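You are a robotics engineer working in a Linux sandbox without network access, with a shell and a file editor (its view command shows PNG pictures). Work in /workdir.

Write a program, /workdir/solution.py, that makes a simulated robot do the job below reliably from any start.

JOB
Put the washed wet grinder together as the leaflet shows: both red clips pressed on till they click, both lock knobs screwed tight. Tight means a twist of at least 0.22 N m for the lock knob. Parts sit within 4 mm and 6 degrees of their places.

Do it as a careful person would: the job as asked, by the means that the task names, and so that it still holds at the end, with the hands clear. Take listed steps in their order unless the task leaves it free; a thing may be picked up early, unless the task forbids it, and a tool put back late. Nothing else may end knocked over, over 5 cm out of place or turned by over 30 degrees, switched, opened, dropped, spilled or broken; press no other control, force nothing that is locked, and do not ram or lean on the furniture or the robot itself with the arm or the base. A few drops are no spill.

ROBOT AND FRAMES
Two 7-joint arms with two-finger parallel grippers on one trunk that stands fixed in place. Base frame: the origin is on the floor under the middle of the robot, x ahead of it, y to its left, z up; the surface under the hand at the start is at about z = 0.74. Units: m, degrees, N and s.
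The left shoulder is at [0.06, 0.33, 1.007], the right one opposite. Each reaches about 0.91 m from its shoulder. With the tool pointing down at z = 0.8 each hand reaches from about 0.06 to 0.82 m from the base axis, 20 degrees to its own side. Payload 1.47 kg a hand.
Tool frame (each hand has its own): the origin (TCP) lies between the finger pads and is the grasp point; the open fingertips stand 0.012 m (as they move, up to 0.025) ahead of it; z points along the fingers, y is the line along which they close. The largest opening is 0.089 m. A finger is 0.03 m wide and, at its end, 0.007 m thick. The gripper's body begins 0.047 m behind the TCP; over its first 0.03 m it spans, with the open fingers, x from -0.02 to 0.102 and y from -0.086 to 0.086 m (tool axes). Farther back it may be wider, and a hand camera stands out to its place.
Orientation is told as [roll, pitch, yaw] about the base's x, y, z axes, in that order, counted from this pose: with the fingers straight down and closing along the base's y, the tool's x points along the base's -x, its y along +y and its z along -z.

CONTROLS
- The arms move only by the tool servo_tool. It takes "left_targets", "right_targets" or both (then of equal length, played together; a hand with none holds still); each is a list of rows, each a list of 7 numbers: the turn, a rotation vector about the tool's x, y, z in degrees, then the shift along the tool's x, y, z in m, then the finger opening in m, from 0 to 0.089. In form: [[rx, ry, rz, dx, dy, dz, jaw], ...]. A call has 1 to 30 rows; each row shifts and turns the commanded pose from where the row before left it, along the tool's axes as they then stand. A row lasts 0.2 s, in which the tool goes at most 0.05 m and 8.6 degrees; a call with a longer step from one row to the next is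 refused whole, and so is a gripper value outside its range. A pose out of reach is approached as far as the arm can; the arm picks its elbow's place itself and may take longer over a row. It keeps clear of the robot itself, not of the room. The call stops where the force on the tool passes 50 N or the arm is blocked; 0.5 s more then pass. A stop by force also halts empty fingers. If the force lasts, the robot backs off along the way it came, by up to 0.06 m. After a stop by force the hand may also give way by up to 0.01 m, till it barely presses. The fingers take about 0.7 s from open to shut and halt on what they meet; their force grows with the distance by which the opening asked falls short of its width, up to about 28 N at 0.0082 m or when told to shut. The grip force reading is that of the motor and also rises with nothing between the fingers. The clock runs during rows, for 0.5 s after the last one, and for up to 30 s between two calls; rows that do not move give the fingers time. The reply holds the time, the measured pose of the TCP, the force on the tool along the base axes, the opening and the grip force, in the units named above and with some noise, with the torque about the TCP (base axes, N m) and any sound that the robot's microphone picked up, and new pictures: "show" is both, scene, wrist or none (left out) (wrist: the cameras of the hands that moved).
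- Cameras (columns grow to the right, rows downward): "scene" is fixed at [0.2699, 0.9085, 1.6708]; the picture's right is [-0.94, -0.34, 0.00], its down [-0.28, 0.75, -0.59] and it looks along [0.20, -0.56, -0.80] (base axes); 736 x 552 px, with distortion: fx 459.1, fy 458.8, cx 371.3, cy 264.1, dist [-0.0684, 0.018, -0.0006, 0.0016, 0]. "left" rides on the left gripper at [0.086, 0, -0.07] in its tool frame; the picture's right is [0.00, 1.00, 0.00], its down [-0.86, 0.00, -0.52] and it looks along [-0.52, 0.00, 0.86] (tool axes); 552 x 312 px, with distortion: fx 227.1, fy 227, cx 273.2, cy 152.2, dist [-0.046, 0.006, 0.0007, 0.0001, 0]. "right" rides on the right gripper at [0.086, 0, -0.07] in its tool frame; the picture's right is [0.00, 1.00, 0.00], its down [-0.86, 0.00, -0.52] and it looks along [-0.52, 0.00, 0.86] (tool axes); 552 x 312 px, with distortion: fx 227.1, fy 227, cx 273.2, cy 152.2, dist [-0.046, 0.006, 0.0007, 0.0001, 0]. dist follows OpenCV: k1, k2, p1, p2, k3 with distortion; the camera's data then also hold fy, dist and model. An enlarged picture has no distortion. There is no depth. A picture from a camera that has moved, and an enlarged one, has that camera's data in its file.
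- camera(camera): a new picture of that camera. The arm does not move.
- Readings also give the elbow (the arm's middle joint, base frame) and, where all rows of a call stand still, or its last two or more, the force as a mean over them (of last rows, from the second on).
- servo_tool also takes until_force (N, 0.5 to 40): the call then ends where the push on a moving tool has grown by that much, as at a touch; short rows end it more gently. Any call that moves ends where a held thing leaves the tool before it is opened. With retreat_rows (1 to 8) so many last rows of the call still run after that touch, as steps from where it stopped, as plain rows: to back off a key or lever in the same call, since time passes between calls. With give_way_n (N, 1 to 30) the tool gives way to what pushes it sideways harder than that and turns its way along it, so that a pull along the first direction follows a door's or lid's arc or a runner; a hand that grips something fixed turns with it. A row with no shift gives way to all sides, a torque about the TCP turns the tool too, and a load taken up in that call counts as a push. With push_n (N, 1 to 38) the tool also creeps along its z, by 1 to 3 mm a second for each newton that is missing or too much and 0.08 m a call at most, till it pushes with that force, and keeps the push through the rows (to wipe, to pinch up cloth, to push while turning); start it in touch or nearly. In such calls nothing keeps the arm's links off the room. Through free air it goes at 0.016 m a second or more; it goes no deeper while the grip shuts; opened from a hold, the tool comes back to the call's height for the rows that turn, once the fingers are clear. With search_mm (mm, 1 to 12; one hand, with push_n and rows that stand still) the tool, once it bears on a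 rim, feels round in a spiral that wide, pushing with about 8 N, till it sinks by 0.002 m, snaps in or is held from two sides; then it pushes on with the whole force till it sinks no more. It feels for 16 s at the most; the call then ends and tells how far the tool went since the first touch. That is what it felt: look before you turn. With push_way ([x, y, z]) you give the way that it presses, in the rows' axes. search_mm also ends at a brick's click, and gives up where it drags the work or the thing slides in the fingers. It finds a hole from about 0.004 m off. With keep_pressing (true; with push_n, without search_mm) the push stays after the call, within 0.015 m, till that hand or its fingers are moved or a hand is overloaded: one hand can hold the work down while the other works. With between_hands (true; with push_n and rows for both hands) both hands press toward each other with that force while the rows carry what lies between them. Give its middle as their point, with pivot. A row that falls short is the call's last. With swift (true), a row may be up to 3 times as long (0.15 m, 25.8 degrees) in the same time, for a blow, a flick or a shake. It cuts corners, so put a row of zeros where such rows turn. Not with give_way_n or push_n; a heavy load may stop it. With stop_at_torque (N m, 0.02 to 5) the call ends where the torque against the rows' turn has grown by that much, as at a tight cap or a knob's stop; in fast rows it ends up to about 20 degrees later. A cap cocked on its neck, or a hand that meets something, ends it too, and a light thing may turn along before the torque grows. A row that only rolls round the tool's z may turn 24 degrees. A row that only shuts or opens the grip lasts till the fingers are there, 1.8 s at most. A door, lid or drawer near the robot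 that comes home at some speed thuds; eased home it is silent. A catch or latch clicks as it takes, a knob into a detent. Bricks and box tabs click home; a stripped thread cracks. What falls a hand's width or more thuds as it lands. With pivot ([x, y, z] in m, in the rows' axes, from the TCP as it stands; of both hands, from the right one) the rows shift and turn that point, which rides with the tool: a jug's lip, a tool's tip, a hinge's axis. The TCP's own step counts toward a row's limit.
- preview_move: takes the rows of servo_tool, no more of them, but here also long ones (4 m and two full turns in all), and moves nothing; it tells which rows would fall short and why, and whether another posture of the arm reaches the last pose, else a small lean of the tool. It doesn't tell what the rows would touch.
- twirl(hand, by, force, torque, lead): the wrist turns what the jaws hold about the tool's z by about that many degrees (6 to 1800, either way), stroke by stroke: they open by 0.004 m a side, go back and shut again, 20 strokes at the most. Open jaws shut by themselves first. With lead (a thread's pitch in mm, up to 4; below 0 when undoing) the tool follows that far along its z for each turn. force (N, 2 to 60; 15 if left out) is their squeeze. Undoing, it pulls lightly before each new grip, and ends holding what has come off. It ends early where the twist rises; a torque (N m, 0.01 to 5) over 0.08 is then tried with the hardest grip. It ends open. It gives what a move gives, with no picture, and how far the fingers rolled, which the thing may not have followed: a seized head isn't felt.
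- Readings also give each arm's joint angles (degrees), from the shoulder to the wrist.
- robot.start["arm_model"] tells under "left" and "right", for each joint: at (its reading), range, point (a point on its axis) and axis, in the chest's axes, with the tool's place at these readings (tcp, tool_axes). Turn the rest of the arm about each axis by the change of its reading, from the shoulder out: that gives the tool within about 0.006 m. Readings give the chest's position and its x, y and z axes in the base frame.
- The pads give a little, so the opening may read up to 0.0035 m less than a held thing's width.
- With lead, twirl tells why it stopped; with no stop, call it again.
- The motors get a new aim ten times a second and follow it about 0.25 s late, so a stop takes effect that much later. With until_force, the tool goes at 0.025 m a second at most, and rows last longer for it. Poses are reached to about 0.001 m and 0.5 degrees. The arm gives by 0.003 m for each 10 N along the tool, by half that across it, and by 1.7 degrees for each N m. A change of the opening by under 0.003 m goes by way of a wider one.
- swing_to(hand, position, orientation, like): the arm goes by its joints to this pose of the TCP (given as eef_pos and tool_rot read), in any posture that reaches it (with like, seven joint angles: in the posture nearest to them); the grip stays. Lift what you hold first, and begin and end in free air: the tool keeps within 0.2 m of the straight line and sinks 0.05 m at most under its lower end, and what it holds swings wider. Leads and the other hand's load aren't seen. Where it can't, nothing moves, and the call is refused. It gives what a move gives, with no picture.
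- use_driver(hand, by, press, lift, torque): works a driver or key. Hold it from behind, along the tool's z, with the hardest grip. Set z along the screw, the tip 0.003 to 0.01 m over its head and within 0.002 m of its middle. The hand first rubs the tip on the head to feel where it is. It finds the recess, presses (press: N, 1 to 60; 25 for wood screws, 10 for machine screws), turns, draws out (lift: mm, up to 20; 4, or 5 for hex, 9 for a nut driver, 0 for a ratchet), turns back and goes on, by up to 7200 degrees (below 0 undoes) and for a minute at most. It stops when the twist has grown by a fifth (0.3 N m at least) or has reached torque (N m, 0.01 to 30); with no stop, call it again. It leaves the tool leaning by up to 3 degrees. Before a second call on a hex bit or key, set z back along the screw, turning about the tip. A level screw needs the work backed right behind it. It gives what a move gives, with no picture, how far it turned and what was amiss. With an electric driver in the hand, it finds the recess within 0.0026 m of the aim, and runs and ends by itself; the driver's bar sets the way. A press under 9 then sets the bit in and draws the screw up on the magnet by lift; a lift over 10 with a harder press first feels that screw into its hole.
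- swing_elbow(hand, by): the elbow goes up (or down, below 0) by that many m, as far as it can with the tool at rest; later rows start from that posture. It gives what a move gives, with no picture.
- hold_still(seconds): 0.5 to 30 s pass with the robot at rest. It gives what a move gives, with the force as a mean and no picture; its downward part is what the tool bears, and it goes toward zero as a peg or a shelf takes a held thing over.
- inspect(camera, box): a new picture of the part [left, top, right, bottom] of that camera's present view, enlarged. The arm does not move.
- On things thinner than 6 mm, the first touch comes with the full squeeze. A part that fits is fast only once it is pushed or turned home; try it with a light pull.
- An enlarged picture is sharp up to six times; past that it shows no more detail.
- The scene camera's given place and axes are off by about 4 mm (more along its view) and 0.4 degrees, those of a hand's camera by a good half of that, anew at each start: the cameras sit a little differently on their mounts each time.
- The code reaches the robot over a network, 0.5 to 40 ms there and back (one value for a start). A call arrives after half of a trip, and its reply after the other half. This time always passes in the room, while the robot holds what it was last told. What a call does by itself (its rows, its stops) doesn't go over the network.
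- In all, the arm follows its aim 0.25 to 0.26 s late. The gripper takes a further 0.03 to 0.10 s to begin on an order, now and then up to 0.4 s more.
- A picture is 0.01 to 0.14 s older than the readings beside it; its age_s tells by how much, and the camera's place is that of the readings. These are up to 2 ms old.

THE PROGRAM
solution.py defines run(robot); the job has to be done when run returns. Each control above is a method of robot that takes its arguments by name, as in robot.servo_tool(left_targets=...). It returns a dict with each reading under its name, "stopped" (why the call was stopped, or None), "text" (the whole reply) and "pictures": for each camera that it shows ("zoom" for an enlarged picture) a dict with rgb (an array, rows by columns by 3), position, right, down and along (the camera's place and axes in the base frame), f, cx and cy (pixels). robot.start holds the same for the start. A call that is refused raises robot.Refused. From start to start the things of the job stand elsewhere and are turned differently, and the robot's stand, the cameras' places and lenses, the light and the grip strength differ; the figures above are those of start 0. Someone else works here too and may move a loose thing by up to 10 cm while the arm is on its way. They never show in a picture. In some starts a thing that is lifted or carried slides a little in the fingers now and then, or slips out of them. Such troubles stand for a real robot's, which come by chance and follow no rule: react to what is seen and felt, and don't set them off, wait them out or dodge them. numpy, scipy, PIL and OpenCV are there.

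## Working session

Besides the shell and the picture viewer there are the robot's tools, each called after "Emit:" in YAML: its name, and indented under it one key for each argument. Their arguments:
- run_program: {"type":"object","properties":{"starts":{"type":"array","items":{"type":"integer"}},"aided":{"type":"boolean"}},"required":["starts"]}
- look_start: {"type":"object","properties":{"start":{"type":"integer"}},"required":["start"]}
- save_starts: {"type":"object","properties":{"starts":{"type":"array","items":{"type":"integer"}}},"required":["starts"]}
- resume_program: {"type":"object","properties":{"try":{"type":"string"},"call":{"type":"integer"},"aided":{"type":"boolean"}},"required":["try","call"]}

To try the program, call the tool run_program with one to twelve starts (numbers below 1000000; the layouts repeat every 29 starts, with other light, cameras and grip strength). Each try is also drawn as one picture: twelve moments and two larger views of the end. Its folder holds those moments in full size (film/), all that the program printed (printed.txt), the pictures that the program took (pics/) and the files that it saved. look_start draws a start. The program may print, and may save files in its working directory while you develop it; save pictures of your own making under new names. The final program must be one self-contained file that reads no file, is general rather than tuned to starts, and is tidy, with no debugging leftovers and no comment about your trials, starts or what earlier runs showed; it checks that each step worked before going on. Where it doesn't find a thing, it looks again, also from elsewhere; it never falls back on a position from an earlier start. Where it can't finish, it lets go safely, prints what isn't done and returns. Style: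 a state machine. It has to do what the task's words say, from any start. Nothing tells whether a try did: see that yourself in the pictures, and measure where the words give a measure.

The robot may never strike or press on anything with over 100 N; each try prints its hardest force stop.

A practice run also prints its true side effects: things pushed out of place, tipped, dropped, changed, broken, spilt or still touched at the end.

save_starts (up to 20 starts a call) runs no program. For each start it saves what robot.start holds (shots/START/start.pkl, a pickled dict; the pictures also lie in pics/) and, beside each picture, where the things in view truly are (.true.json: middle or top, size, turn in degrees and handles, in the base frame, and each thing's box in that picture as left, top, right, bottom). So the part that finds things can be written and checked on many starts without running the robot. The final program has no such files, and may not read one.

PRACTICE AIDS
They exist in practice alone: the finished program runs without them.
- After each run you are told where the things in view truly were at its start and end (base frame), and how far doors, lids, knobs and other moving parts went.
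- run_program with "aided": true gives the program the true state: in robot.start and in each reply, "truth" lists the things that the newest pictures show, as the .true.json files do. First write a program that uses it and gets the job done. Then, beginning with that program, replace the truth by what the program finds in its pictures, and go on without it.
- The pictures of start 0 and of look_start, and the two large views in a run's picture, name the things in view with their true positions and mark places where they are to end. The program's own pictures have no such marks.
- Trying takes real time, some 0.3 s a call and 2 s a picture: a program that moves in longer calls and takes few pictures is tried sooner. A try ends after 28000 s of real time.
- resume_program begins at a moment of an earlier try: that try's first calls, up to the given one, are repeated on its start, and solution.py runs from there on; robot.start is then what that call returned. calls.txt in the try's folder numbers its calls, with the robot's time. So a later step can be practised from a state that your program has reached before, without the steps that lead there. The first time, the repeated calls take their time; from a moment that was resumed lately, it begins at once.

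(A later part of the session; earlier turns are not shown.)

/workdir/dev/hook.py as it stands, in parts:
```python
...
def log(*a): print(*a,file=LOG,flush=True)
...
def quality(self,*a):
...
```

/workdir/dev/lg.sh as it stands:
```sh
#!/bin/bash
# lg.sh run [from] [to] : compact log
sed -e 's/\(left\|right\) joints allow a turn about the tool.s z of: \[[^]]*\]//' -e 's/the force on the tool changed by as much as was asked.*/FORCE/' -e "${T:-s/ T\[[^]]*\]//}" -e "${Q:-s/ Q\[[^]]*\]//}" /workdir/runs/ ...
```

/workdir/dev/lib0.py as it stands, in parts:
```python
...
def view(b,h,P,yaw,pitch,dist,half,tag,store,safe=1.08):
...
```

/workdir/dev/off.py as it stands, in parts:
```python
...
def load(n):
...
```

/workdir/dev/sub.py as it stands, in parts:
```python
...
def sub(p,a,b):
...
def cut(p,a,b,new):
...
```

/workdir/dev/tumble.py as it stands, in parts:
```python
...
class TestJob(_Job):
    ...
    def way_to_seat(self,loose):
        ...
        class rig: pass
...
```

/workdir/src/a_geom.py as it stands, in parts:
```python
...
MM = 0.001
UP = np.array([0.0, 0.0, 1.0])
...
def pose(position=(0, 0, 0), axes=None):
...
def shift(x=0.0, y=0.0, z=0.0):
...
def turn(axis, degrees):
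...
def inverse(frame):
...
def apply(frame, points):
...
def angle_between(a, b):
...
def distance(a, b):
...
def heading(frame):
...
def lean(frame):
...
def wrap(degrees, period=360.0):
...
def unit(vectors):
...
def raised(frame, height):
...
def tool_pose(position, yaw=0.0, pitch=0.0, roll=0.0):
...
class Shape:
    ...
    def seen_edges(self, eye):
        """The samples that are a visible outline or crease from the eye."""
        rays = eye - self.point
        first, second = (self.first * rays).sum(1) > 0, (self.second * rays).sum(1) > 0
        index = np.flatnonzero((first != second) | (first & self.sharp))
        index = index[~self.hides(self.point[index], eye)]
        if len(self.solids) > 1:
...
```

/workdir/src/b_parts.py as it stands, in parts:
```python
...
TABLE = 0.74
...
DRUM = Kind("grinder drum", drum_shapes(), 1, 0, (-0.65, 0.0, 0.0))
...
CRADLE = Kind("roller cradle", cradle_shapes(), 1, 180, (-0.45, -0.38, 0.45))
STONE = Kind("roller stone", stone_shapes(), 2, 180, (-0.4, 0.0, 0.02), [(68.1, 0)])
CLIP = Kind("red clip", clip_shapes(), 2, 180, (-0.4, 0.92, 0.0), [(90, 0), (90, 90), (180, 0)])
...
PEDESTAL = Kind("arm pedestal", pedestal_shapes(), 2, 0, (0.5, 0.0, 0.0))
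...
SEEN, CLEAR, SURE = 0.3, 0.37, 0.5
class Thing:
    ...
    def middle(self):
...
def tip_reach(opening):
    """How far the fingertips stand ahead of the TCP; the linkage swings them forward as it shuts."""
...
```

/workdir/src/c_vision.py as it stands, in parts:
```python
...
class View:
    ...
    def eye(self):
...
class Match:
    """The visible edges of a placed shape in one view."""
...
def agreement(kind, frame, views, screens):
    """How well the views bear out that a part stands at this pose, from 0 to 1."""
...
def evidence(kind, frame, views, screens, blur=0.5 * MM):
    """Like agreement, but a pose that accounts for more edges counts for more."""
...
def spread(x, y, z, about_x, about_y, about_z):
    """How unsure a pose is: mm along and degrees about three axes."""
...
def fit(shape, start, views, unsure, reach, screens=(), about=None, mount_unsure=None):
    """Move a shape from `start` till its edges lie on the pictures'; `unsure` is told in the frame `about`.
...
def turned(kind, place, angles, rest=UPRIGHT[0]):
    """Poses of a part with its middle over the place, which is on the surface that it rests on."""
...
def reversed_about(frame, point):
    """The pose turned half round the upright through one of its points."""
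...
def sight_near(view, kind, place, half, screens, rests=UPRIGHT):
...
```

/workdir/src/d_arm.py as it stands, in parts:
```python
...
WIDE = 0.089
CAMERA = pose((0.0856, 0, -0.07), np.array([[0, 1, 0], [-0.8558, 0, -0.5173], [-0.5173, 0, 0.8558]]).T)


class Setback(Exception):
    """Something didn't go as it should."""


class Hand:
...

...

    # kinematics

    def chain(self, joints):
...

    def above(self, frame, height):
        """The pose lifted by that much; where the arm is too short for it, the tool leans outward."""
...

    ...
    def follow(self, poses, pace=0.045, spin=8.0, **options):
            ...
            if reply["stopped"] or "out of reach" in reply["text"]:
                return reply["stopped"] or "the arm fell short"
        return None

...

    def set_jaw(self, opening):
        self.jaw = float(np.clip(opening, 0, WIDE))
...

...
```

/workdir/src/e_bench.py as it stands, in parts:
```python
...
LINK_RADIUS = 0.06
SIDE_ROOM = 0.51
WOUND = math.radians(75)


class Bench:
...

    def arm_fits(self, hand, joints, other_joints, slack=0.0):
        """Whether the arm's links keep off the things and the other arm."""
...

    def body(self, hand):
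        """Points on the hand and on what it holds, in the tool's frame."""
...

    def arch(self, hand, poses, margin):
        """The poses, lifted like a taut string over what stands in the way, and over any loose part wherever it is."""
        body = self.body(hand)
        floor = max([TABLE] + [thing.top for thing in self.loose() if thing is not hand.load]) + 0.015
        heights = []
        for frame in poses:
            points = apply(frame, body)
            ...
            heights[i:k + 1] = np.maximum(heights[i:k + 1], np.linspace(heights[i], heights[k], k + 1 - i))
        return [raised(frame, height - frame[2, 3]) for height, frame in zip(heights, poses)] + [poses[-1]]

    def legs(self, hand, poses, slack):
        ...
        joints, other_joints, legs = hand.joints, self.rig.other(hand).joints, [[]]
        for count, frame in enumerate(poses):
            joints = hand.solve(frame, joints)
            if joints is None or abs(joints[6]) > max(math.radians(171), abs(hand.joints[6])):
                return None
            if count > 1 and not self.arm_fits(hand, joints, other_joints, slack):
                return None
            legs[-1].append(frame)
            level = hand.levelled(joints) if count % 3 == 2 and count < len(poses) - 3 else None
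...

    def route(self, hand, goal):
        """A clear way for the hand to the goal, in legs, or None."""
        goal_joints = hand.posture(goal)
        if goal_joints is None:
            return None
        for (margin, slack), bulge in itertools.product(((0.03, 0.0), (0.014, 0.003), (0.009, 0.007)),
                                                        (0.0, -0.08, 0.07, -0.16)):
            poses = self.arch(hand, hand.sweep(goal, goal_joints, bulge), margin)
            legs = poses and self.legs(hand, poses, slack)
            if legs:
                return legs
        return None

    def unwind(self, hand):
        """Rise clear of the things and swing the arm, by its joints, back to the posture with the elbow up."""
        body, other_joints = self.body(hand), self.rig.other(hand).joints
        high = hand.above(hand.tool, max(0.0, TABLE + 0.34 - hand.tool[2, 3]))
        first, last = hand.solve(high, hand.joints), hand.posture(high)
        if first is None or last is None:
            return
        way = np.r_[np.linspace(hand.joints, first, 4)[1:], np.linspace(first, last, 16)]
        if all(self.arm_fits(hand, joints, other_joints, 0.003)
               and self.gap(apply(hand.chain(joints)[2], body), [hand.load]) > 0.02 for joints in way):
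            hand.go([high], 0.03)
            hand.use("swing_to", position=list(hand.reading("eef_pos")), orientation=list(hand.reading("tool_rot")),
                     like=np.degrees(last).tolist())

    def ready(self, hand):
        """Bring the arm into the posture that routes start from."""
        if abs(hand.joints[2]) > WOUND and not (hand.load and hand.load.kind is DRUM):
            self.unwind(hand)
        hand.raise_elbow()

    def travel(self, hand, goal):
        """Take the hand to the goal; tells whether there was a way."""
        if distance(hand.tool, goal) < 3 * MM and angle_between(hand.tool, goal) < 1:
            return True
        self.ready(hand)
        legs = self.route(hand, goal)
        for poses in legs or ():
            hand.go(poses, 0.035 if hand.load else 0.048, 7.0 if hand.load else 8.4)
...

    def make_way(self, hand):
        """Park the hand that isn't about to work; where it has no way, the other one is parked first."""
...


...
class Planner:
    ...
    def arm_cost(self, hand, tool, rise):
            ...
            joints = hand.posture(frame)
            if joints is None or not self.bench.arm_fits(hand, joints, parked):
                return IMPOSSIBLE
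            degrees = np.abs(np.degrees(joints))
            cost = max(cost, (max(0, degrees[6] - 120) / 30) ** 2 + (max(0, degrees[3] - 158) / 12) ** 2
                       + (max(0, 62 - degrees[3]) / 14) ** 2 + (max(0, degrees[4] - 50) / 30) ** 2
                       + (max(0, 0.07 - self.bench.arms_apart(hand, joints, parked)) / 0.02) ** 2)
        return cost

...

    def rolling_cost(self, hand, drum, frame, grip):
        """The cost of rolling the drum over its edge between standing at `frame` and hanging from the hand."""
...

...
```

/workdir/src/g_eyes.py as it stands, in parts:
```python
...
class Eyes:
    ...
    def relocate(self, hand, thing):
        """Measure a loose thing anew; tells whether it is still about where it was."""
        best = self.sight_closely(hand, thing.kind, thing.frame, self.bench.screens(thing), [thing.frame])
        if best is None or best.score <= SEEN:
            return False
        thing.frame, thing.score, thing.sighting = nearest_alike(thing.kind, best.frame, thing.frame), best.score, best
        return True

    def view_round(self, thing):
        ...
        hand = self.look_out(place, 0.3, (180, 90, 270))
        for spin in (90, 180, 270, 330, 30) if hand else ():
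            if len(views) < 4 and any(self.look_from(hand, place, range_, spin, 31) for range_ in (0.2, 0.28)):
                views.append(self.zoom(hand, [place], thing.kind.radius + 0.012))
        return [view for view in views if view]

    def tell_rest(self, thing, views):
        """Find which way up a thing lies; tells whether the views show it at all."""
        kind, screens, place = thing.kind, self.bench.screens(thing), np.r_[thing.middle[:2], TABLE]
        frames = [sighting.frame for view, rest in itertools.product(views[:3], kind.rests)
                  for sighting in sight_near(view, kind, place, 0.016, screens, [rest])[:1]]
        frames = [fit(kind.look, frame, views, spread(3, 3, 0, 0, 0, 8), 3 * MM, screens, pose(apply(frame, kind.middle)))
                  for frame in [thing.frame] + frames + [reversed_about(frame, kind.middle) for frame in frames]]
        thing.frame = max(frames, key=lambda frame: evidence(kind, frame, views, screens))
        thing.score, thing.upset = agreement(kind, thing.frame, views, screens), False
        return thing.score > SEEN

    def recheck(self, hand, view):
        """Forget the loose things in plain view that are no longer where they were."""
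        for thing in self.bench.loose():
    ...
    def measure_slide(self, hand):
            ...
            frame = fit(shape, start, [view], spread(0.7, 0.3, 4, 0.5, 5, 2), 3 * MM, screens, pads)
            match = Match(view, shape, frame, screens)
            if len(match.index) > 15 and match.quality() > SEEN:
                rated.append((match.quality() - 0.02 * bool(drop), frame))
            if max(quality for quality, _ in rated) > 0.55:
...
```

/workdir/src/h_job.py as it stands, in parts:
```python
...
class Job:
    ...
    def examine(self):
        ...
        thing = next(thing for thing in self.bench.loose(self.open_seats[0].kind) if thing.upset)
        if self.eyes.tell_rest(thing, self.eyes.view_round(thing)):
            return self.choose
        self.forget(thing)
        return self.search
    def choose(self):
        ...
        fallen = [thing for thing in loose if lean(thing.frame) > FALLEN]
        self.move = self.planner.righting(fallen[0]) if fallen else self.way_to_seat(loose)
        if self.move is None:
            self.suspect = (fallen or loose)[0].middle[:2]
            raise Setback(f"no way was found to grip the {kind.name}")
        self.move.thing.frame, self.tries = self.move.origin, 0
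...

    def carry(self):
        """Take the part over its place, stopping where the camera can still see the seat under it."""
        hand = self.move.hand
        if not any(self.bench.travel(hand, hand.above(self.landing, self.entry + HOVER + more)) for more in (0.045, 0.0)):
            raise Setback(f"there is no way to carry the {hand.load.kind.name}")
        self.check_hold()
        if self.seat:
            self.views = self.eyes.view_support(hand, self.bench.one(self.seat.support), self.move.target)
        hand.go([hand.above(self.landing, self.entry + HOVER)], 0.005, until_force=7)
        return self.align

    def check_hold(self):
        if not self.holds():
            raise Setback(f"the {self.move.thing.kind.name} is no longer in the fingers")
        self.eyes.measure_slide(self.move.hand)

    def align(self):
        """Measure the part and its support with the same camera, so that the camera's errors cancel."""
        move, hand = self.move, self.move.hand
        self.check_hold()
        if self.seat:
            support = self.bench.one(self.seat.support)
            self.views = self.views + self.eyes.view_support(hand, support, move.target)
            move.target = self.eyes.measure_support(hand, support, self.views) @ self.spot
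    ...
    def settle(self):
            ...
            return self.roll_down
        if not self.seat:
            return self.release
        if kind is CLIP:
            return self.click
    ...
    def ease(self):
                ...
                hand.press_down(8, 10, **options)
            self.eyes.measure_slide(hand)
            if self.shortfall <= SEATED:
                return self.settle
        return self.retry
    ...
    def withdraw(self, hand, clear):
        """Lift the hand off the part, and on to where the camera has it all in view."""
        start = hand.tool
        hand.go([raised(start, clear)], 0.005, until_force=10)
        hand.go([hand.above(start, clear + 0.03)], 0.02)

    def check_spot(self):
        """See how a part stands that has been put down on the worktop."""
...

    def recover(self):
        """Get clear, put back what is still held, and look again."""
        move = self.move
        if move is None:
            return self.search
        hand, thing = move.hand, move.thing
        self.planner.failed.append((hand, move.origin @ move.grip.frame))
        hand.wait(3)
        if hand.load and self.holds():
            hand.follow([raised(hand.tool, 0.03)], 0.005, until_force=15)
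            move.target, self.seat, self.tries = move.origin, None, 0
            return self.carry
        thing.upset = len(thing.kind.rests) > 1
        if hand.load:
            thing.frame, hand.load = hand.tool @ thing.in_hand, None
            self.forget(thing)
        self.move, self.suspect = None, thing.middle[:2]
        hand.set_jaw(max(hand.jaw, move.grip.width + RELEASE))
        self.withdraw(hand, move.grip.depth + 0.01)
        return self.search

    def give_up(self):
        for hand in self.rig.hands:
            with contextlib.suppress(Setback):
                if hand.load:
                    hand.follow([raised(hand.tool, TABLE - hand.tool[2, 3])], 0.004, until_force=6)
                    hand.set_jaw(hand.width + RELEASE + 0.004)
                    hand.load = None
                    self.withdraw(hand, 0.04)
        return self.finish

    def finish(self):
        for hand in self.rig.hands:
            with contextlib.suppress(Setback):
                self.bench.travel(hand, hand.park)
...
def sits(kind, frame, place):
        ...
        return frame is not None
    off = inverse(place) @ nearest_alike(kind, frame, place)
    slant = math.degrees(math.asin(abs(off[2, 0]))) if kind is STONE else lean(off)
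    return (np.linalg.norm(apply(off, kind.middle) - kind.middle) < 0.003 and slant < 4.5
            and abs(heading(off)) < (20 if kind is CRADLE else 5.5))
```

```bash
cd /workdir; cp -r src src_old4; cat dev/sub.py; cat dev/why.py; cat dev/plan_test.py; cat dev/right_test.py
```

```text
A,B,C,D,E,F,G,H=[__import__('glob').glob(f'/workdir/src/{k}_*.py')[0] for k in 'abcdefgh']
def sub(p,a,b):
    s=open(p).read();assert s.count(a)==1,(p,a,s.count(a));open(p,'w').write(s.replace(a,b))
def cut(p,a,b,new):
    s=open(p).read();i=s.index(a);k=s.index(b,i) if b else len(s);open(p,'w').write(s[:i]+new+s[k:])
exec(open('/workdir/dev/off.py').read())
def why(b,h,goal):
    gj=h.posture(goal);print('goal joints',None if gj is None else np.degrees(gj).round(),'now',np.degrees(h.joints).round(),h.tool[:3,3].round(3))
    for margin,bulge in itertools.product((0.03,0.014),(0,-0.08,0.07,-0.16)):
        P=b.arch(h,h.sweep(goal,gj,bulge),margin)
        if not P: print(margin,bulge,'arch none');continue
        j=h.joints;oj=b.rig.other(h).joints;msg='ok'
        for c,f in enumerate(P):
            j=h.solve(f,j)
            if j is None: msg=f'ik {c}/{len(P)} {f[:3,3].round(3)}';break
            if c>1 and not b.arm_fits(h,j,oj):
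                apart=np.linalg.norm(h.outline(j)[:,None]-b.rig.other(h).outline(oj),axis=2).min()
                msg=f'fit {c}/{len(P)} {f[:3,3].round(3)} apart {apart:.3f} gap {b.gap(h.links(j),b.all(PEDESTAL),0.1):.3f}';break
        print(margin,bulge,msg)
if __name__=='__main__':
    job=job_at('022_start14',177);why(job.bench,job.rig.right,job.rig.right.park)
    job=job_at('022_start0',35);mv=job.move;why(job.bench,mv.hand,mv.hand.above(mv.thing.frame@mv.grip,mv.depth+0.072))
    print(job.rig.right.tool[:3,3],np.degrees(job.rig.right.joints).round())
exec(open('/workdir/dev/off.py').read())
for n in map(int,sys.argv[1].split(',')):
    V,things,log=load(n);job=Job(Fake(n));bench=job.bench;bench.things+=things;bench.note_places()
    for h in job.rig.hands: h.calibrated=True
    out=[];T0=time.time()
    while job.open_seats:
        seat=job.open_seats[0]
        try: job.effort=0;job.choose()
        except Setback as e: out.append(f'{seat.kind.name} FAIL');break
        mv=job.move;th=mv.thing;th.frame=mv.target
        out.append(f"{seat.kind.name.split()[1]} {'' if job.seat else 'RELAY '}{mv.hand.side[0]} {mv.cost:.1f}"+(f' p{180-lean(mv.grip.frame):.0f}' if lean(mv.grip.frame)<179 else ''))
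        if job.seat:
            th.seat=job.seat;th.support=bench.one(seat.support)
            if not th.kind.period: th.frame=th.support.frame@job.seat.frame
    print(n,round(time.time()-T0),'s:',' | '.join(out),flush=True)
exec(open('/workdir/dev/off.py').read())
def put(hand,tool,width):
    q=hand.posture(tool)
    if q is None: return False
    y,p,r=Rotation.from_matrix(tool[:3,:3]@TOOL_DOWN).as_euler('ZYX',degrees=True)
    hand.rig.reply={**hand.rig.reply,hand.side+'_eef_pos':tool[:3,3]-hand.bias,hand.side+'_tool_rot':[r,p,y],hand.side+'_joint angles':np.degrees(q),hand.side+'_grip_width':width};return True
rng=np.random.default_rng(int(sys.argv[2]))
for n in map(int,sys.argv[1].split(',')):
    V,things,log=load(n);job=Job(Fake(n));bench=job.bench;bench.things+=things;bench.note_places()
    for h in job.rig.hands: h.calibrated=True
    out=[]
    for seat in SEATS:
        kind=seat.kind;th=bench.loose(kind)[0];home=th.frame
        if len(kind.rests)>1 and (kind in(CLIP,WIPER,KNOB) or rng.random()<.5):
            rest=kind.rests[rng.integers(1,len(kind.rests))]
            for k in range(20):
                th.frame=turned(kind,np.r_[apply(home,kind.middle)[:2]+rng.normal(0,.015,2),TABLE],[rng.uniform(0,360)],rest)[0]
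                if bench.gap(apply(th.frame,kind.bulk.point),[th])>0.004: break
            txt=f'{kind.name.split()[1]}{lean(rest):.0f}:';t0=time.time()
            for k in range(4):
                if lean(th.frame)<FALLEN: break
                for h in job.rig.hands: put(h,h.park,0.04)
                mv=job.planner.righting(th)
                if not mv:
                    tilt=lean(th.frame);roll=math.degrees(math.atan2(th.frame[2,1],-th.frame[2,0]));r=kind.resting(tilt,roll)
                    lv=np.isfinite([(job.planner.arm_cost(h,th.frame@g.frame,.07),job.planner.hand_cost(th.frame@g.frame,(g.width,g.width+.009),th,th.frame)) for g in level_grips(kind,r) for h in job.rig.hands])
                    txt+=f' NONE at {th.middle[:2].round(2)} level {len(lv)} {lv.sum(0)} both {lv.all(1).sum()} gap {bench.gap(apply(th.frame,kind.bulk.point),[th]):.3f} spots {len(job.planner.free_spots(th))}';break
                h=mv.hand;put(h,h.park,mv.opening)
                ok1=bench.route(h,h.above(th.frame@mv.grip.frame,mv.grip.depth+0.072))
                put(h,raised(th.frame@mv.grip.frame,0.025),mv.grip.width);h.load=th;th.in_hand=inverse(mv.grip.frame)
                ok2=any(bench.route(h,h.above(mv.target@mv.grip.frame,HOVER+m)) for m in(0.045,0));h.load=None
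                txt+=f" {h.side[0]}{mv.cost:.0f}>{lean(mv.target):.0f}{'' if ok1 else '!APPR'}{'' if ok2 else '!CARRY'}"
                th.frame=raised(mv.target,TABLE-apply(mv.target,np.concatenate(kind.look.corners))[:,2].min())
            out.append(txt+f' {time.time()-t0:.0f}s')
        th.support=bench.one(seat.support);th.frame=th.support.frame@seat.frame;th.seat=seat
    print(n,' | '.join(o for o in out if 'NONE' in o or '!' in o or '-v' in sys.argv),len(out),flush=True)
```

```bash
cd /workdir; python3 - <<'E'
import re,glob,numpy as np
for f in sorted(glob.glob('runs/023_*/log.txt')+glob.glob('runs/024_start1/log.txt')+glob.glob('runs/024_start9/log.txt')+glob.glob('runs/024_start10/log.txt')):
    st='';R=[]
    for l in open(f):
        if l.startswith('== '): st=l.split()[1]
        m=re.search(r'Q\[([^]]*)\]',l)
        if m: R.append((st,[float(x) for x in m.group(1).split()]))
    if not R: continue
    Q=np.array([r[1] for r in R]);i=Q[:,5].argmin();k=Q[:,3].argmin()
    print(f[5:18],'minJ6',Q[i,5],R[i][0],'n<15',(Q[:,5]<15).sum(),{R[j][0] for j in np.flatnonzero(Q[:,5]<15)},'minJ4',Q[k,3],R[k][0],'maxJ5',np.abs(Q[:,4]).max(),'maxJ3',np.abs(Q[:,2]).max(),'maxJ7',np.abs(Q[:,6]).max())
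E
```

```text
023_start1/lo minJ6 30.5 calibrate n<15 0 set() minJ4 44.0 calibrate maxJ5 34.3 maxJ3 41.3 maxJ7 166.6
023_start10/l minJ6 26.4 take n<15 0 set() minJ4 47.3 calibrate maxJ5 73.2 maxJ3 149.2 maxJ7 164.5
023_start11/l minJ6 4.6 release n<15 11 {'insert', 'release', 'carry', 'align'} minJ4 47.7 verify maxJ5 74.9 maxJ3 72.9 maxJ7 168.6
023_start12/l minJ6 21.4 take n<15 0 set() minJ4 45.0 search maxJ5 77.6 maxJ3 58.9 maxJ7 154.5
023_start2/lo minJ6 -7.1 take n<15 13 {'take', 'insert', 'lift', 'approach'} minJ4 52.3 calibrate maxJ5 69.4 maxJ3 119.0 maxJ7 161.2
023_start3/lo minJ6 -9.8 insert n<15 10 {'insert', 'carry', 'align'} minJ4 45.4 release maxJ5 71.0 maxJ3 40.3 maxJ7 155.4
023_start4/lo minJ6 20.9 take n<15 0 set() minJ4 48.1 carry maxJ5 80.2 maxJ3 62.6 maxJ7 159.4
023_start5/lo minJ6 15.2 release n<15 0 set() minJ4 45.7 carry maxJ5 78.7 maxJ3 54.0 maxJ7 159.4
023_start6/lo minJ6 -8.6 insert n<15 10 {'insert', 'carry', 'align'} minJ4 45.1 insert maxJ5 77.4 maxJ3 51.5 maxJ7 161.9
023_start7/lo minJ6 -29.2 take n<15 21 {'take', 'release', 'align', 'approach', 'insert', 'carry', 'lift'} minJ4 36.2 calibrate maxJ5 62.8 maxJ3 65.2 maxJ7 156.5
023_start8/lo minJ6 -4.1 take n<15 12 {'take', 'lift', 'approach'} minJ4 45.7 approach maxJ5 73.4 maxJ3 43.7 maxJ7 160.9
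023_start9/lo minJ6 14.5 approach n<15 1 {'approach'} minJ4 46.0 calibrate maxJ5 74.7 maxJ3 172.2 maxJ7 157.9
024_start1/lo minJ6 21.9 take n<15 0 set() minJ4 45.1 calibrate maxJ5 67.6 maxJ3 59.4 maxJ7 167.0
024_start10/l minJ6 13.5 take n<15 3 {'take'} minJ4 46.0 calibrate maxJ5 71.9 maxJ3 68.5 maxJ7 164.6
024_start9/lo minJ6 22.2 take n<15 0 set() minJ4 45.8 calibrate maxJ5 71.8 maxJ3 98.1 maxJ7 157.6
```

```bash
cd /workdir; python3 - <<'E'
import re,glob,numpy as np
for f in sorted(glob.glob('runs/023_*/log.txt')+glob.glob('runs/024_start10/log.txt')):
    st='';plan='';seen={}
    for l in open(f):
        if l.startswith('== '): st=l.split()[1]
        if 'PLAN' in l: plan=l.strip()[:120]
        m=re.search(r'Q\[([^]]*)\]',l)
        if m:
            q=[float(x) for x in m.group(1).split()]
            if q[5]<15 and (plan not in seen or q[5]<seen[plan][1][5]): seen[plan]=(st,q)
    for p,v in seen.items(): print(f[5:16],p,v)
E
```

```text
023_start11 PLAN 8s red clip right cost 8.3 pitch 24 RELAY from [428.7 -14.3 -0.0] h117.9 l0.0 to [486.6 -81.4 0.0] h45.0 l0.0 ('release', [41.1, 17.7, -4.6, 137.6, 70.2, 4.6, -77.0])
023_start2/ PLAN 5s grinder drum left cost 0.7 pitch 0  from [383.1 448.2 0.0] h147.3 l0.0 to [500.2 178.6 87.2] h149.9 l0.0 ('insert', [20.8, -44.6, 2.4, 164.5, 66.3, 7.7, 20.6])
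023_start2/ PLAN 1s red clip left cost 5.1 pitch 24  from [355.9 22.9 -0.0] h156.8 l0.0 to [500.8 256.7 174.7] h-89.9 l0.3 ('take', [-74.1, -16.1, 119.0, 155.7, -34.8, -7.1, 60.4])
023_start3/ PLAN 3s grinder drum left cost 1.9 pitch 0  from [462.7 570.5 0.0] h-95.0 l0.0 to [550.8 229.4 88.2] h164.9 l0.0 ('insert', [21.1, -34.8, -6.2, 166.2, 16.9, -9.8, -110.2])
023_start6/ PLAN 3s grinder drum left cost 0.7 pitch 0  from [429.4 483.7 -0.0] h163.4 l0.0 to [549.3 229.3 87.5] h165.0 l0.0 ('insert', [22.7, -34.4, -1.6, 163.4, 43.9, -8.6, 49.6])
023_start7/ PLAN 1s red clip right cost 7.6 pitch 34  from [273.9 139.8 -0.0] h69.2 l0.0 to [449.4 361.2 174.0] h89.1 l0.2 ('take', [25.8, 33.1, 49.3, 141.3, 46.5, -29.2, -56.3])
023_start7/ PLAN 6s red clip right cost 7.1 pitch 0 RELAY from [275.2 138.2 0.0] h69.5 l0.0 to [397.1 -16.7 0.0] h-90.0 l0.0 ('approach', [40.1, 13.9, 32.2, 144.9, 37.2, -12.7, -38.7])
023_start8/ PLAN 4s red clip left cost 5.5 pitch 12  from [401.8 124.2 -0.0] h164.3 l0.0 to [600.3 202.9 172.9] h90.8 l0.1 ('take', [32.9, 5.1, -2.9, 154.7, -16.7, 8.9, -148.7])
023_start8/ PLAN 0s lock arm right cost 4.0 pitch 34  from [820.3 -147.0 -0.0] h-173.3 l0.0 to [599.1 280.7 221.9] h-90.0 l0.0 ('take', [20.6, 41.0, -9.9, 109.1, -28.4, -4.1, 37.7])
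023_start9/ PLAN 9s white bush right cost 5.9 pitch 0  from [219.9 254.6 0.0] h-13.2 l0.0 to [450.3 229.0 114.0] h30.0 l0.0 ('approach', [48.2, -25.3, 24.3, 161.9, 47.8, 14.5, 104.9])
024_start10 PLAN 4s red clip left cost 4.6 pitch 12  from [308.0 146.4 -0.0] h9.5 l0.0 to [451.9 309.5 174.0] h89.1 l0.2 ('take', [19.7, -8.3, 18.3, 167.9, -28.0, 13.5, -104.9])
```

```bash
cd /workdir; unset Q; W=200 dev/lg.sh 024_start12 410 470 | grep -v "^    " | head -40;  W=200 dev/lg.sh 024_start12 470 800 | grep -E "^==|PLAN|SETBACK|tell_rest|sight_closely.*stone" | head -40
```

```text
  331 t468 servo r n12  p[410.4 -324.5 383.6] F[-0.8 0.3 0.0] w64.3 g0 
  332 t469 swing r n0 {'by': 0.15} p[410.1 -323.8 383.9] F[0.4 0.6 -0.2] w64.3 g0 right hand out of reach, approached as far as the arm can: row 1
  333 t471 servo r n4  p[329.6 -379.6 399.1] F[-0.9 -0.4 -0.4] w64.3 g0 
  334 t472 swing r n0 {'by': 0.15} p[329.6 -379.8 399.0] F[-0.3 -0.1 -0.4] w64.3 g0 right hand out of reach, approached as far as the arm can: row 1
  335 t478 servo l n23  p[393.0 116.6 255.3] F[0.3 -0.6 0.4] w28.2 g0 
  336 t478 servo l n1  p[393.5 116.9 254.9] F[-0.3 -0.4 -0.6] w28.2 g0 
  337 t480 servo l n1  p[393.5 116.9 254.9] F[0.4 -0.8 0.1] w88.8 g0 
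 sight_closely 0.2s lock knob 0.70 q0.70 m0.6 s1.00 [531.9 -227.7 0.0] h0.7 l0.0 true [533.0 -229.0 0.0] h81.0 l0.0 tilt0
 scan 6.9s []

== choose #59 n339 real 936 cpu 125
== examine #60 n339 real 936 cpu 125
  340 t492 servo l n21  p[469.6 145.2 338.6] F[-1.0 -0.1 0.1] w88.8 g0 
  341 t493 servo l n1  p[469.8 145.2 338.8] F[-0.2 -0.5 0.3] w88.8 g0 
  342 t494 servo l n1  p[469.8 145.2 338.7] F[-0.3 0.6 -0.1] w88.8 g0 
  343 t497 servo l n14  p[496.1 112.9 245.2] F[-0.2 0.0 0.0] w88.8 g0 
  344 t498 servo l n1  p[496.0 113.0 245.1] F[-0.5 0.4 -0.2] w88.8 g0 
  346 t501 servo l n13  p[558.0 103.9 312.1] F[0.2 0.3 -0.1] w88.8 g0 
  347 t502 servo l n1  p[557.9 104.1 312.0] F[0.0 0.0 0.0] w88.8 g0 
  349 t505 servo l n14  p[487.5 155.5 240.6] F[0.0 0.3 0.5] w88.8 g0 
  350 t506 servo l n1  p[487.5 155.6 240.9] F[0.6 -0.3 -0.1] w88.8 g0 
  352 t509 servo l n10  p[468.7 176.9 312.7] F[0.5 0.3 0.9] w88.8 g0 
  353 t509 servo l n1  p[468.5 177.1 312.5] F[-0.2 -0.1 0.6] w88.8 g0 
 tell_rest 1.5s roller stone views 4 0.32 [502.5 128.6 115.1] h92.8 l1.4 z[0.0 0.0 1.0] up[-0.0 0.0 1.0] true [504.0 129.0 114.0] h-87.0 l0.0 tilt0
== choose #61 n354 real 969 cpu 127
 PLAN 1s roller stone left cost 5.0 pitch 1  from [502.5 128.6 115.1] h92.8 l1.4 to [501.6 131.2 115.2] h91.2 l0.1
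== approach #62 n354 real 971 cpu 128
  355 t513 servo l n1  p[468.6 177.3 312.9] F[0.1 0.5 0.2] w74.0 g0 
  356 t515 servo l n7  p[503.2 129.6 265.1] F[-0.4 0.1 0.0] w74.0 g0 
  357 t516 servo l n1  p[503.2 129.8 265.3] F[-0.4 0.0 0.3] w74.0 g0 
 sight_closely 0.4s roller stone -0.34 q0.47 m9.0 s0.67 [502.3 130.4 115.1] h91.8 l1.4 true [504.0 129.0 114.0] h-87.0 l0.0 tilt0
== search #63 n358 real 978 cpu 129
  359 t518 servo l n7  p[548.7 232.1 254.0] F[0.4 0.5 0.4] w74.0 g0 
  360 t519 servo l n1  p[548.6 231.9 254.3] F[0.7 0.8 -0.4] w74.0 g0 
  361 t520 servo l n1  p[548.6 231.9 254.3] F[0.4 0.3 -0.1] w88.7 g0 
 sight_closely 0.2s red clip 0.81 q0.89 m2.3 s1.00 [273.5 258.3 -0.0] h-175.3 l0.0 true [275.0 259.0 0.0] h-175.0 l0.0 tilt0
 sight_closely 0.2s roller stone 0.56 q0.56 m1.1 s0.88 [672.3 -12.6 -0.0] h83.5 l0.0 true [674.0 -13.0 0.0] h84.0 l0.0 tilt0
 sight_closely 0.7s roller stone 0.17 q0.38 m0.9 s0.40 [200.2 -258.0 20.7] h48.2 l68.1 true [343.0 -353.0 0.0] h-174.0 l0.0 tilt0
 scan 9.8s ['roller stone']
  366 t532 servo l n4  p[532.2 305.8 254.6] F[-0.7 0.3 0.1] w88.7 g0 
 sight_closely 0.9s roller stone 0.16 q0.16 m1.1 s1.00 [683.9 64.4 20.7] h-108.2 l68.1 true [674.0 -13.0 0.0] h84.0 l0.0 tilt0
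 sight_closely 0.8s roller stone 0.19 q0.19 m1.4 s1.00 [156.9 -154.6 -0.0] h13.4 l0.0 true [343.0 -353.0 0.0] h-174.0 l0.0 tilt0
 sight_closely 0.6s roller stone 0.32 q0.32 m1.4 s1.00 [153.9 -142.1 -0.0] h13.5 l0.0 true [343.0 -353.0 0.0] h-174.0 l0.0 tilt0
 sight_closely 0.9s roller stone -0.02 q0.14 m3.1 s1.00 [182.2 -362.7 20.7] h-56.4 l68.1 true [343.0 -353.0 0.0] h-174.0 l0.0 tilt0
 sight_closely 0.8s roller stone 0.17 q0.17 m1.3 s1.00 [203.3 -387.9 0.0] h159.7 l0.0 true [343.0 -353.0 0.0] h-174.0 l0.0 tilt0
 sight_closely 0.7s roller stone 0.15 q0.15 m1.2 s1.00 [203.6 -387.0 0.0] h161.8 l0.0 true [343.0 -353.0 0.0] h-174.0 l0.0 tilt0
 sight_closely 0.7s roller stone 0.21 q0.21 m1.2 s1.00 [203.0 -382.3 -0.0] h159.0 l0.0 true [343.0 -353.0 0.0] h-174.0 l0.0 tilt0
 sight_closely 0.6s roller stone 0.35 q0.40 m2.0 s1.00 [190.3 317.7 -0.0] h6.2 l0.0 true [504.0 129.0 114.0] h-87.0 l0.0 tilt0
 sight_closely 0.7s roller stone 0.35 q0.41 m2.1 s1.00 [190.5 317.7 -0.0] h5.5 l0.0 true [504.0 129.0 114.0] h-87.0 l0.0 tilt0
 sight_closely 0.5s roller stone 0.20 q0.21 m1.6 s1.00 [452.5 905.2 -0.0] h103.5 l0.0 true [504.0 129.0 114.0] h-87.0 l0.0 tilt0
== choose #64 n446 real 1414 cpu 260
== examine #65 n446 real 1414 cpu 260
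 tell_rest 3.1s roller stone views 2 0.40 [672.6 -12.7 -0.0] h-96.0 l0.0 z[0.0 0.0 1.0] up[0.0 -0.0 1.0] true [674.0 -13.0 0.0] h84.0 l0.0 tilt0
== choose #66 n455 real 1437 cpu 264
== examine #67 n455 real 1437 cpu 264
 tell_rest 1.0s roller stone views 1 0.08 [173.2 316.7 -0.0] h177.9 l0.0 z[0.0 -0.0 1.0] up[0.0 -0.0 1.0] true [504.0 129.0 114.0] h-87.0 l0.0 tilt0
== search #68 n461 real 1452 cpu 266
 sight_closely 0.2s roller stone 0.58 q0.58 m0.7 s1.00 [672.7 -13.0 -0.0] h84.0 l0.0 true [674.0 -13.0 0.0] h84.0 l0.0 tilt0
 sight_closely 0.9s roller stone 0.17 q0.17 m1.2 s0.93 [197.0 -326.6 20.7] h43.0 l68.1 true [343.0 -353.0 0.0] h-174.0 l0.0 tilt0
 sight_closely 0.6s roller stone 0.24 q0.24 m1.3 s0.97 [865.6 845.8 20.7] h-90.3 l68.1 true [504.0 129.0 114.0] h-87.0 l0.0 tilt0
 sight_closely 0.6s roller stone 0.22 q0.22 m1.4 s0.82 [870.9 845.9 20.7] h-90.1 l68.1 true [504.0 129.0 114.0] h-87.0 l0.0 tilt0
 sight_closely 0.9s roller stone 0.17 q0.17 m1.2 s1.00 [203.0 -388.3 0.0] h159.7 l0.0 true [343.0 -353.0 0.0] h-174.0 l0.0 tilt0
 sight_closely 0.9s roller stone 0.14 q0.14 m1.2 s1.00 [203.2 -407.3 0.0] h161.8 l0.0 true [343.0 -353.0 0.0] h-174.0 l0.0 tilt0
 sight_closely 1.1s roller stone 0.14 q0.14 m1.2 s1.00 [203.2 -407.3 0.0] h161.8 l0.0 true [343.0 -353.0 0.0] h-174.0 l0.0 tilt0
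 sight_closely 0.8s roller stone 0.15 q0.25 m1.2 s0.59 [460.4 646.1 20.7] h85.3 l68.1 true [504.0 129.0 114.0] h-87.0 l0.0 tilt0
 sight_closely 0.9s roller stone -0.03 q0.14 m3.2 s1.00 [182.0 -362.7 20.7] h-56.6 l68.1 true [343.0 -353.0 0.0] h-174.0 l0.0 tilt0
== choose #69 n556 real 1726 cpu 332
== examine #70 n556 real 1726 cpu 332
 tell_rest 3.1s roller stone views 2 0.37 [672.7 -12.7 -0.0] h84.0 l0.0 z[0.0 0.0 1.0] up[-0.0 0.0 1.0] true [674.0 -13.0 0.0] h84.0 l0.0 tilt0
== choose #71 n568 real 1751 cpu 336
 PLAN 9s roller stone right cost 9.6 pitch 27 RELAY from [672.7 -12.7 -0.0] h84.0 l0.0 to [293.0 -52.4 0.0] h90.0 l0.0
== approach #72 n568 real 1768 cpu 344
 sight_closely 0.6s roller stone 0.46 q0.46 m0.4 s1.00 [672.6 -13.2 -0.0] h83.6 l0.0 true [674.0 -13.0 0.0] h84.0 l0.0 tilt0
 sight_closely 0.6s roller stone 0.44 q0.44 m0.3 s1.00 [672.5 -12.8 -0.0] h83.6 l0.0 true [674.0 -13.0 0.0] h84.0 l0.0 tilt0
== take #73 n576 real 1794 cpu 346
== lift #74 n580 real 1802 cpu 346
== carry #75 n581 real 1804 cpu 346
== align #76 n585 real 1819 cpu 347
== insert #77 n587 real 1821 cpu 347
== settle #78 n592 real 1829 cpu 347
```

```bash
cd /workdir; cat > /tmp/e.py <<'E'
exec(open('/workdir/dev/sub.py').read())
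# grazing marks
sub(A,'''        """The samples that are a visible outline or crease from the eye."""
        rays = eye - self.point
        first, second = (self.first * rays).sum(1) > 0, (self.second * rays).sum(1) > 0
        index = np.flatnonzero((first != second) | (first & self.sharp))
''','''        """The samples that are a visible outline or crease from the eye, or a mark that isn't seen too obliquely."""
        rays = unit(eye - self.point)
        first, second = (self.first * rays).sum(1), (self.second * rays).sum(1)
        least = 0.25 * (self.first == self.second).all(1)
        index = np.flatnonzero((first * second < 0) | ((first > least) & self.sharp))
''')
# arm
sub(D,'''class Setback(Exception):''','''SHORT = "the arm fell short"


class Setback(Exception):''')
sub(D,'''0.8558]]).T)


SHORT''','''0.8558]]).T)
SHORT''')
sub(D,'''return reply["stopped"] or "the arm fell short"''','''return reply["stopped"] or SHORT''')
sub(D,'''    # kinematics
''','''    def is_at(self, goal):
        return distance(self.tool, goal) < 0.006 and angle_between(self.tool, goal) < 2.5

    # kinematics
''')
sub(D,'''    def above(self, frame, height):''','''    def plain_postures(self):
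        """Pairs of a pose, high up with the tool pointing down, and its joint angles; the nearest come first."""
        x, y, _ = self.tool[:3, 3] - self.shoulder
        ahead = shift(*self.shoulder[:2]) @ turn("z", math.degrees(math.atan2(y, x)))
        goals = [ahead @ tool_pose((radius, 0, TABLE + 0.38), spin) for radius in (0.46, 0.34) for spin in (90, 180, 270)]
        pairs = [(goal, joints) for goal in goals + [self.park] if (joints := self.posture(goal)) is not None]
        return sorted(pairs, key=lambda pair: np.linalg.norm(pair[1] - self.joints))

    def above(self, frame, height):''')
sub(D,'''    def set_jaw(self, opening):''','''    def swing(self, goal, joints):
        """Go by the joints to a plain posture."""
        self.use("swing_to", position=(goal[:3, 3] - self.bias).tolist(), like=np.degrees(joints).tolist(),
                 orientation=[0.0, 0.0, wrap(heading(goal) + 180)])

    def set_jaw(self, opening):''')
# bench
sub(E,'''WOUND = math.radians(75)
''','''

def tangled(joints):
    """Whether the upper arm is wound or the wrist is bent backward or turned over."""
    _, _, upper_arm, _, forearm, wrist, _ = np.degrees(joints)
    return abs(upper_arm) > 75 or abs(forearm) > 110 or wrist < -25
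''')
cut(E,'    def arm_fits(','    def body(','''    def arm_room(self, hand, joints, other_joints):
        """How much room the arm's links have to spare, from the things and from the other arm."""
        links = hand.links(joints)
        return min((self.arms_apart(hand, joints, other_joints) - 0.025) / 4, (links[:, 0].min() + 0.2) / 4,
                   self.gap(links, self.all(PEDESTAL) + [hand.load], 0.1) - LINK_RADIUS)

''')
sub(E,'''    def arch(self, hand, poses, margin):
        """The poses, lifted like a taut string over what stands in the way, and over any loose part wherever it is."""
        body = self.body(hand)
        floor = max([TABLE] + [thing.top for thing in self.loose() if thing is not hand.load]) + 0.015
        heights = []
''','''    def floor(self, hand):
        """The height at which the hand is above any loose part, wherever that may have been put."""
        return max([TABLE] + [thing.top for thing in self.loose() if thing is not hand.load]) + 0.015

    def arch(self, hand, poses, margin):
        """The poses, lifted like a taut string over the floor and over what stands in the way."""
        body, floor, heights = self.body(hand), self.floor(hand), []
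''')
sub(E,'''        return [raised(frame, height - frame[2, 3]) for height, frame in zip(heights, poses)] + [poses[-1]]
''','''        descent = apply(poses[-1], body) + np.arange(0, heights[-1] - poses[-1][2, 3], 0.015)[:, None, None] * UP
        if any(self.gap(points, [hand.load]) < 4 * MM for points in descent):
            return None
        return [raised(frame, height - frame[2, 3]) for height, frame in zip(heights, poses)] + [poses[-1]]
''')
sub(E,'''        for count, frame in enumerate(poses):
            joints = hand.solve(frame, joints)
            if joints is None or abs(joints[6]) > max(math.radians(171), abs(hand.joints[6])):
                return None
            if count > 1 and not self.arm_fits(hand, joints, other_joints, slack):
                return None
''','''        least = min(-slack, self.arm_room(hand, joints, other_joints) - MM)
        for count, frame in enumerate(poses):
            joints = hand.solve(frame, joints)
            if joints is None or (np.abs(joints[4::2]) > np.maximum(np.radians([120, 171]), np.abs(hand.joints[4::2]))).any():
                return None
            if count > 1 and self.arm_room(hand, joints, other_joints) < least:
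                return None
''')
cut(E,'    def route(self, hand, goal):','    def make_way(','''    def route(self, hand, goal):
        """A clear way for the hand to the goal, in legs, or None."""
        goal_joints = hand.posture(goal)
        for (margin, slack), bulge in itertools.product(((0.03, 0.0), (0.014, 0.003), (0.009, MOST_SLACK)),
                                                        (0.0, -0.08, 0.07, -0.16)):
            poses = self.arch(hand, hand.sweep(goal, goal_joints, bulge), margin)
            legs = poses and self.legs(hand, poses, slack)
            if legs:
                return legs
        return None

    def take_route(self, hand, goal):
        hand.raise_elbow()
        for poses in self.route(hand, goal) or ():
            stopped = hand.follow(poses, 0.035 if hand.load else 0.048, 7.0 if hand.load else 8.4)
            if stopped is SHORT:
                return
            if stopped:
                raise Setback(stopped)
            hand.raise_elbow()

    def unwind(self, hand):
        """Rise, then swing by the joints to a plain posture; tells whether that was needed and could be done clear."""
        body, floor, other_joints = self.body(hand), self.floor(hand), self.rig.other(hand).joints

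        def room(joints):
            points = apply(hand.chain(joints)[2], body)
            return np.array([self.gap(points, [hand.load]) - 0.025, points[:, 2].min() - floor,
                             self.arm_room(hand, joints, other_joints)])

        postures, climb = hand.plain_postures(), max(0.0, TABLE + 0.34 - hand.tool[2, 3])
        if np.abs(postures[0][1] - hand.joints).max() < 0.2 or (hand.load and hand.load.kind is DRUM):
            return False
        least = np.minimum(room(hand.joints), 0) - MM
        for rise, (goal, last) in itertools.product(dict.fromkeys((climb, climb / 2, 0.0)), postures):
            first = hand.solve(raised(hand.tool, rise), hand.joints) if rise else hand.joints
            if first is not None and all((room(joints) > least).all() for joints in
                                         np.r_[np.linspace(hand.joints, first, 5), np.linspace(first, last, 24)]):
                hand.follow([raised(hand.tool, rise)], 0.03)
                hand.swing(goal, last)
                return True
        return False

    def has_room(self, hand, goal):
        joints = hand.posture(goal)
        return (joints is not None and self.arm_room(hand, joints, self.rig.other(hand).joints) > -MOST_SLACK
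                and self.gap(apply(goal, self.body(hand)), [hand.load]) > 4 * MM)

    def travel(self, hand, goal):
        """Take the hand to the goal, if need be by way of a plain posture; tells whether it got there."""
        if not hand.is_at(goal) and self.has_room(hand, goal):
            if tangled(hand.joints):
                self.unwind(hand)
            self.take_route(hand, goal)
            if not hand.is_at(goal) and self.unwind(hand):
                self.take_route(hand, goal)
        return hand.is_at(goal)

''')
sub(E,'''SIDE_ROOM = 0.51
''','''MOST_SLACK = 0.007
SIDE_ROOM = 0.51
''')
sub(E,'''if joints is None or not self.bench.arm_fits(hand, joints, parked):
                return IMPOSSIBLE
            degrees = np.abs(np.degrees(joints))
''','''if joints is None or self.bench.arm_room(hand, joints, parked) < 0:
                return IMPOSSIBLE
            degrees = np.abs(np.degrees(joints))
''')
sub(E,'''(max(0, degrees[4] - 50) / 30) ** 2
''','''(max(0, degrees[4] - 50) / 30) ** 2
                       + (max(0, 10 - math.degrees(joints[5])) / 25) ** 2
''')
sub(E,'''    def rolling_cost(self''','''    def clearing(self, thing):
        """A move that takes the loose part nearest to the thing away to a free spot, or None."""
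        points = apply(thing.frame, thing.kind.bulk.point)
        gaps = {other: other.gap(points, 0.05) for other in self.bench.loose()
                if other is not thing and other.kind is not DRUM and lean(other.frame) < FALLEN}
        for other in sorted((other for other in gaps if gaps[other] < 0.05), key=gaps.get):
            spots = [spot for spot in self.free_spots(other) if np.linalg.norm(spot - thing.middle) > other.kind.radius + 0.1]
            targets = [frame for spot in spots[:3] for frame in turned(other.kind, spot, range(0, 360, 60))]
            move = self.best_move(self.movers, other, upright_grips(other.kind), targets, 0.04)
            if move:
                return move
        return None

    def rolling_cost(self''')
# eyes
sub(G,'''        """Measure a loose thing anew; tells whether it is still about where it was."""
''','''        """Measure a loose thing anew; tells whether it is still about where it was."""
        if thing.middle[2] > TABLE + 0.085:
            frame = self.measure_fitted(hand, thing)
            thing.frame = thing.frame if frame is None else frame
            return frame is not None
''')
sub(G,'''        for spin in (90, 180, 270, 330, 30) if hand else ():
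            if len(views) < 4 and any(self.look_from(hand, place, range_, spin, 31) for range_ in (0.2, 0.28)):
''','''        for spin in range(30, 360, 60) if hand else ():
            if any(self.look_from(hand, place, range_, spin, 31) for range_ in (0.2, 0.28)):
''')
cut(G,'    def tell_rest(','    def recheck(','''    def tell_rest(self, thing, views):
        """Find which way up a thing lies, taking it as upright in doubt; tells whether the views show it at all."""
        kind, screens, place = thing.kind, self.bench.screens(thing), np.r_[thing.middle[:2], TABLE]
        frames = [sighting.frame for view, rest in itertools.product(views[::1 + len(views) // 5], kind.rests)
                  for sighting in sight_near(view, kind, place, 0.016, screens, [rest])[:1]]
        frames = [fit(kind.look, frame, views, spread(3, 3, 0, 0, 0, 8), 3 * MM, screens, pose(apply(frame, kind.middle)))
                  for frame in [thing.frame] + frames + [reversed_about(frame, kind.middle) for frame in frames]]
        thing.frame = max(frames, key=lambda frame: evidence(kind, frame, views, screens) * (1 + 0.03 * (lean(frame) < FALLEN)))
        score = agreement(kind, thing.frame, views, screens)
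        thing.score = max(thing.score, score)
        return score > SEEN

''')
sub(G,'''            match = Match(view, shape, frame, screens)
            if len(match.index) > 15 and match.quality() > SEEN:
''','''            match, (x, _, z) = Match(view, shape, frame, screens), apply(inverse(view.tool) @ frame, thing.kind.bulk.point).T
            pinched = ((np.abs(x) < 0.015) & (z < tip_reach(hand.width) - MM)).any()
            if pinched and len(match.index) > 15 and match.quality() > SEEN:
''')
# job
sub(H,'''        if self.eyes.tell_rest(thing, self.eyes.view_round(thing)):
            return self.choose
''','''        thing.upset, views = False, self.eyes.view_round(thing)
        if not views or self.eyes.tell_rest(thing, views):
            return self.choose
''')
sub(H,'''        self.move = self.planner.righting(fallen[0]) if fallen else self.way_to_seat(loose)
        if self.move is None:
            self.suspect = (fallen or loose)[0].middle[:2]
''','''        first = (fallen or loose)[0]
        self.move = (self.planner.righting(first) if fallen else self.way_to_seat(loose)) or self.planner.clearing(first)
        if self.move is None:
            self.suspect = first.middle[:2]
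''')
cut(H,'    def carry(self):','    def align(self):','''    def carry(self):
        """Take the part over its place, stopping where the camera can still see the seat under it."""
        hand = self.move.hand
        if not any(self.bench.travel(hand, hand.above(self.landing, self.entry + HOVER + more)) for more in (0.045, 0.0)):
            raise Setback(f"there is no way to carry the {hand.load.kind.name}")
        if not self.holds():
            raise Setback(f"the {hand.load.kind.name} is no longer in the fingers")
        if not self.seat and hand.load.kind is not DRUM:
            return self.set_down
        self.eyes.measure_slide(hand)
        if self.seat:
            self.views = self.eyes.view_support(hand, self.bench.one(self.seat.support), self.move.target)
        hand.go([hand.above(self.landing, self.entry + HOVER)], 0.005, until_force=7)
        return self.align

    def set_down(self):
        """Lower the part till it meets the worktop."""
        hand = self.move.hand
        if not hand.feel([raised(self.landing, HOVER)], 0.005, 6):
            hand.feel([raised(self.landing, -0.008)], 0.003, 6)
        return self.release

''')
sub(H,'''        self.check_hold()
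        if self.seat:
            support''','''        self.eyes.measure_slide(hand)
        if self.seat:
            support''')
sub(H,'''        if not self.seat:
            return self.release
        if kind is CLIP:''','''        if kind is CLIP:''')
sub(H,'''        start = hand.tool
        hand.go([raised(start, clear)], 0.005, until_force=10)
        hand.go([hand.above(start, clear + 0.03)], 0.02)
''','''        start = hand.tool
        if hand.follow([raised(start, clear)], 0.005, until_force=10) not in (None, SHORT):
            raise Setback("the hand is caught")
        hand.follow([hand.above(start, clear + 0.03)], 0.02)
''')
cut(H,'    def recover(self):','    def finish(self):','''    def recover(self):
        """Get clear and look again. What is still held is put back or, where that has failed too, put down."""
        move = self.move
        if move is None:
            return self.search
        hand, thing = move.hand, move.thing
        self.planner.failed.append((hand, move.origin @ move.grip.frame))
        hand.wait(3)
        if hand.load and self.holds() and move.target is not move.origin:
            hand.follow([raised(hand.tool, 0.03)], 0.005, until_force=15)
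            move.target, self.seat, self.tries = move.origin, None, 0
            return self.carry
        self.move, self.suspect, thing.upset = None, thing.middle[:2], len(thing.kind.rests) > 1
        if hand.load:
            thing.frame = hand.tool @ thing.in_hand
            self.forget(thing)
        self.let_go(hand, move)
        return self.search

    def let_go(self, hand, move):
        """Lower whatever is in the fingers till it rests, open them and lift them clear."""
        if hand.load and hand.width > 1.5 * MM:
            hand.follow([raised(hand.tool, TABLE - hand.tool[2, 3])], 0.004, until_force=6)
        hand.load = None
        hand.set_jaw(max(hand.jaw, move.grip.width + RELEASE))
        self.withdraw(hand, move.grip.depth + 0.01)

    def give_up(self):
        if self.move:
            with contextlib.suppress(Setback):
                self.let_go(self.move.hand, self.move)
        return self.finish

''')
cut(H,'''    off = inverse(place) @ nearest_alike(kind, frame, place)''',None,'''    off = inverse(place) @ nearest_alike(kind, frame, place)
    x, y, z = apply(off, kind.middle) - kind.middle
    slant = math.degrees(math.asin(abs(off[2, 0]))) if kind is STONE else lean(off)
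    return math.hypot(x, y) < 0.0055 and abs(z) < 0.0035 and slant < 6 and abs(heading(off)) < (20 if kind is CRADLE else 8)
''')
E
python3 /tmp/e.py; grep -n "arm_fits\|\.ready\|WOUND\|check_hold" src/* dev/*.py
```

```text
dev/why.py:11:            if c>1 and not b.arm_fits(h,j,oj):
```

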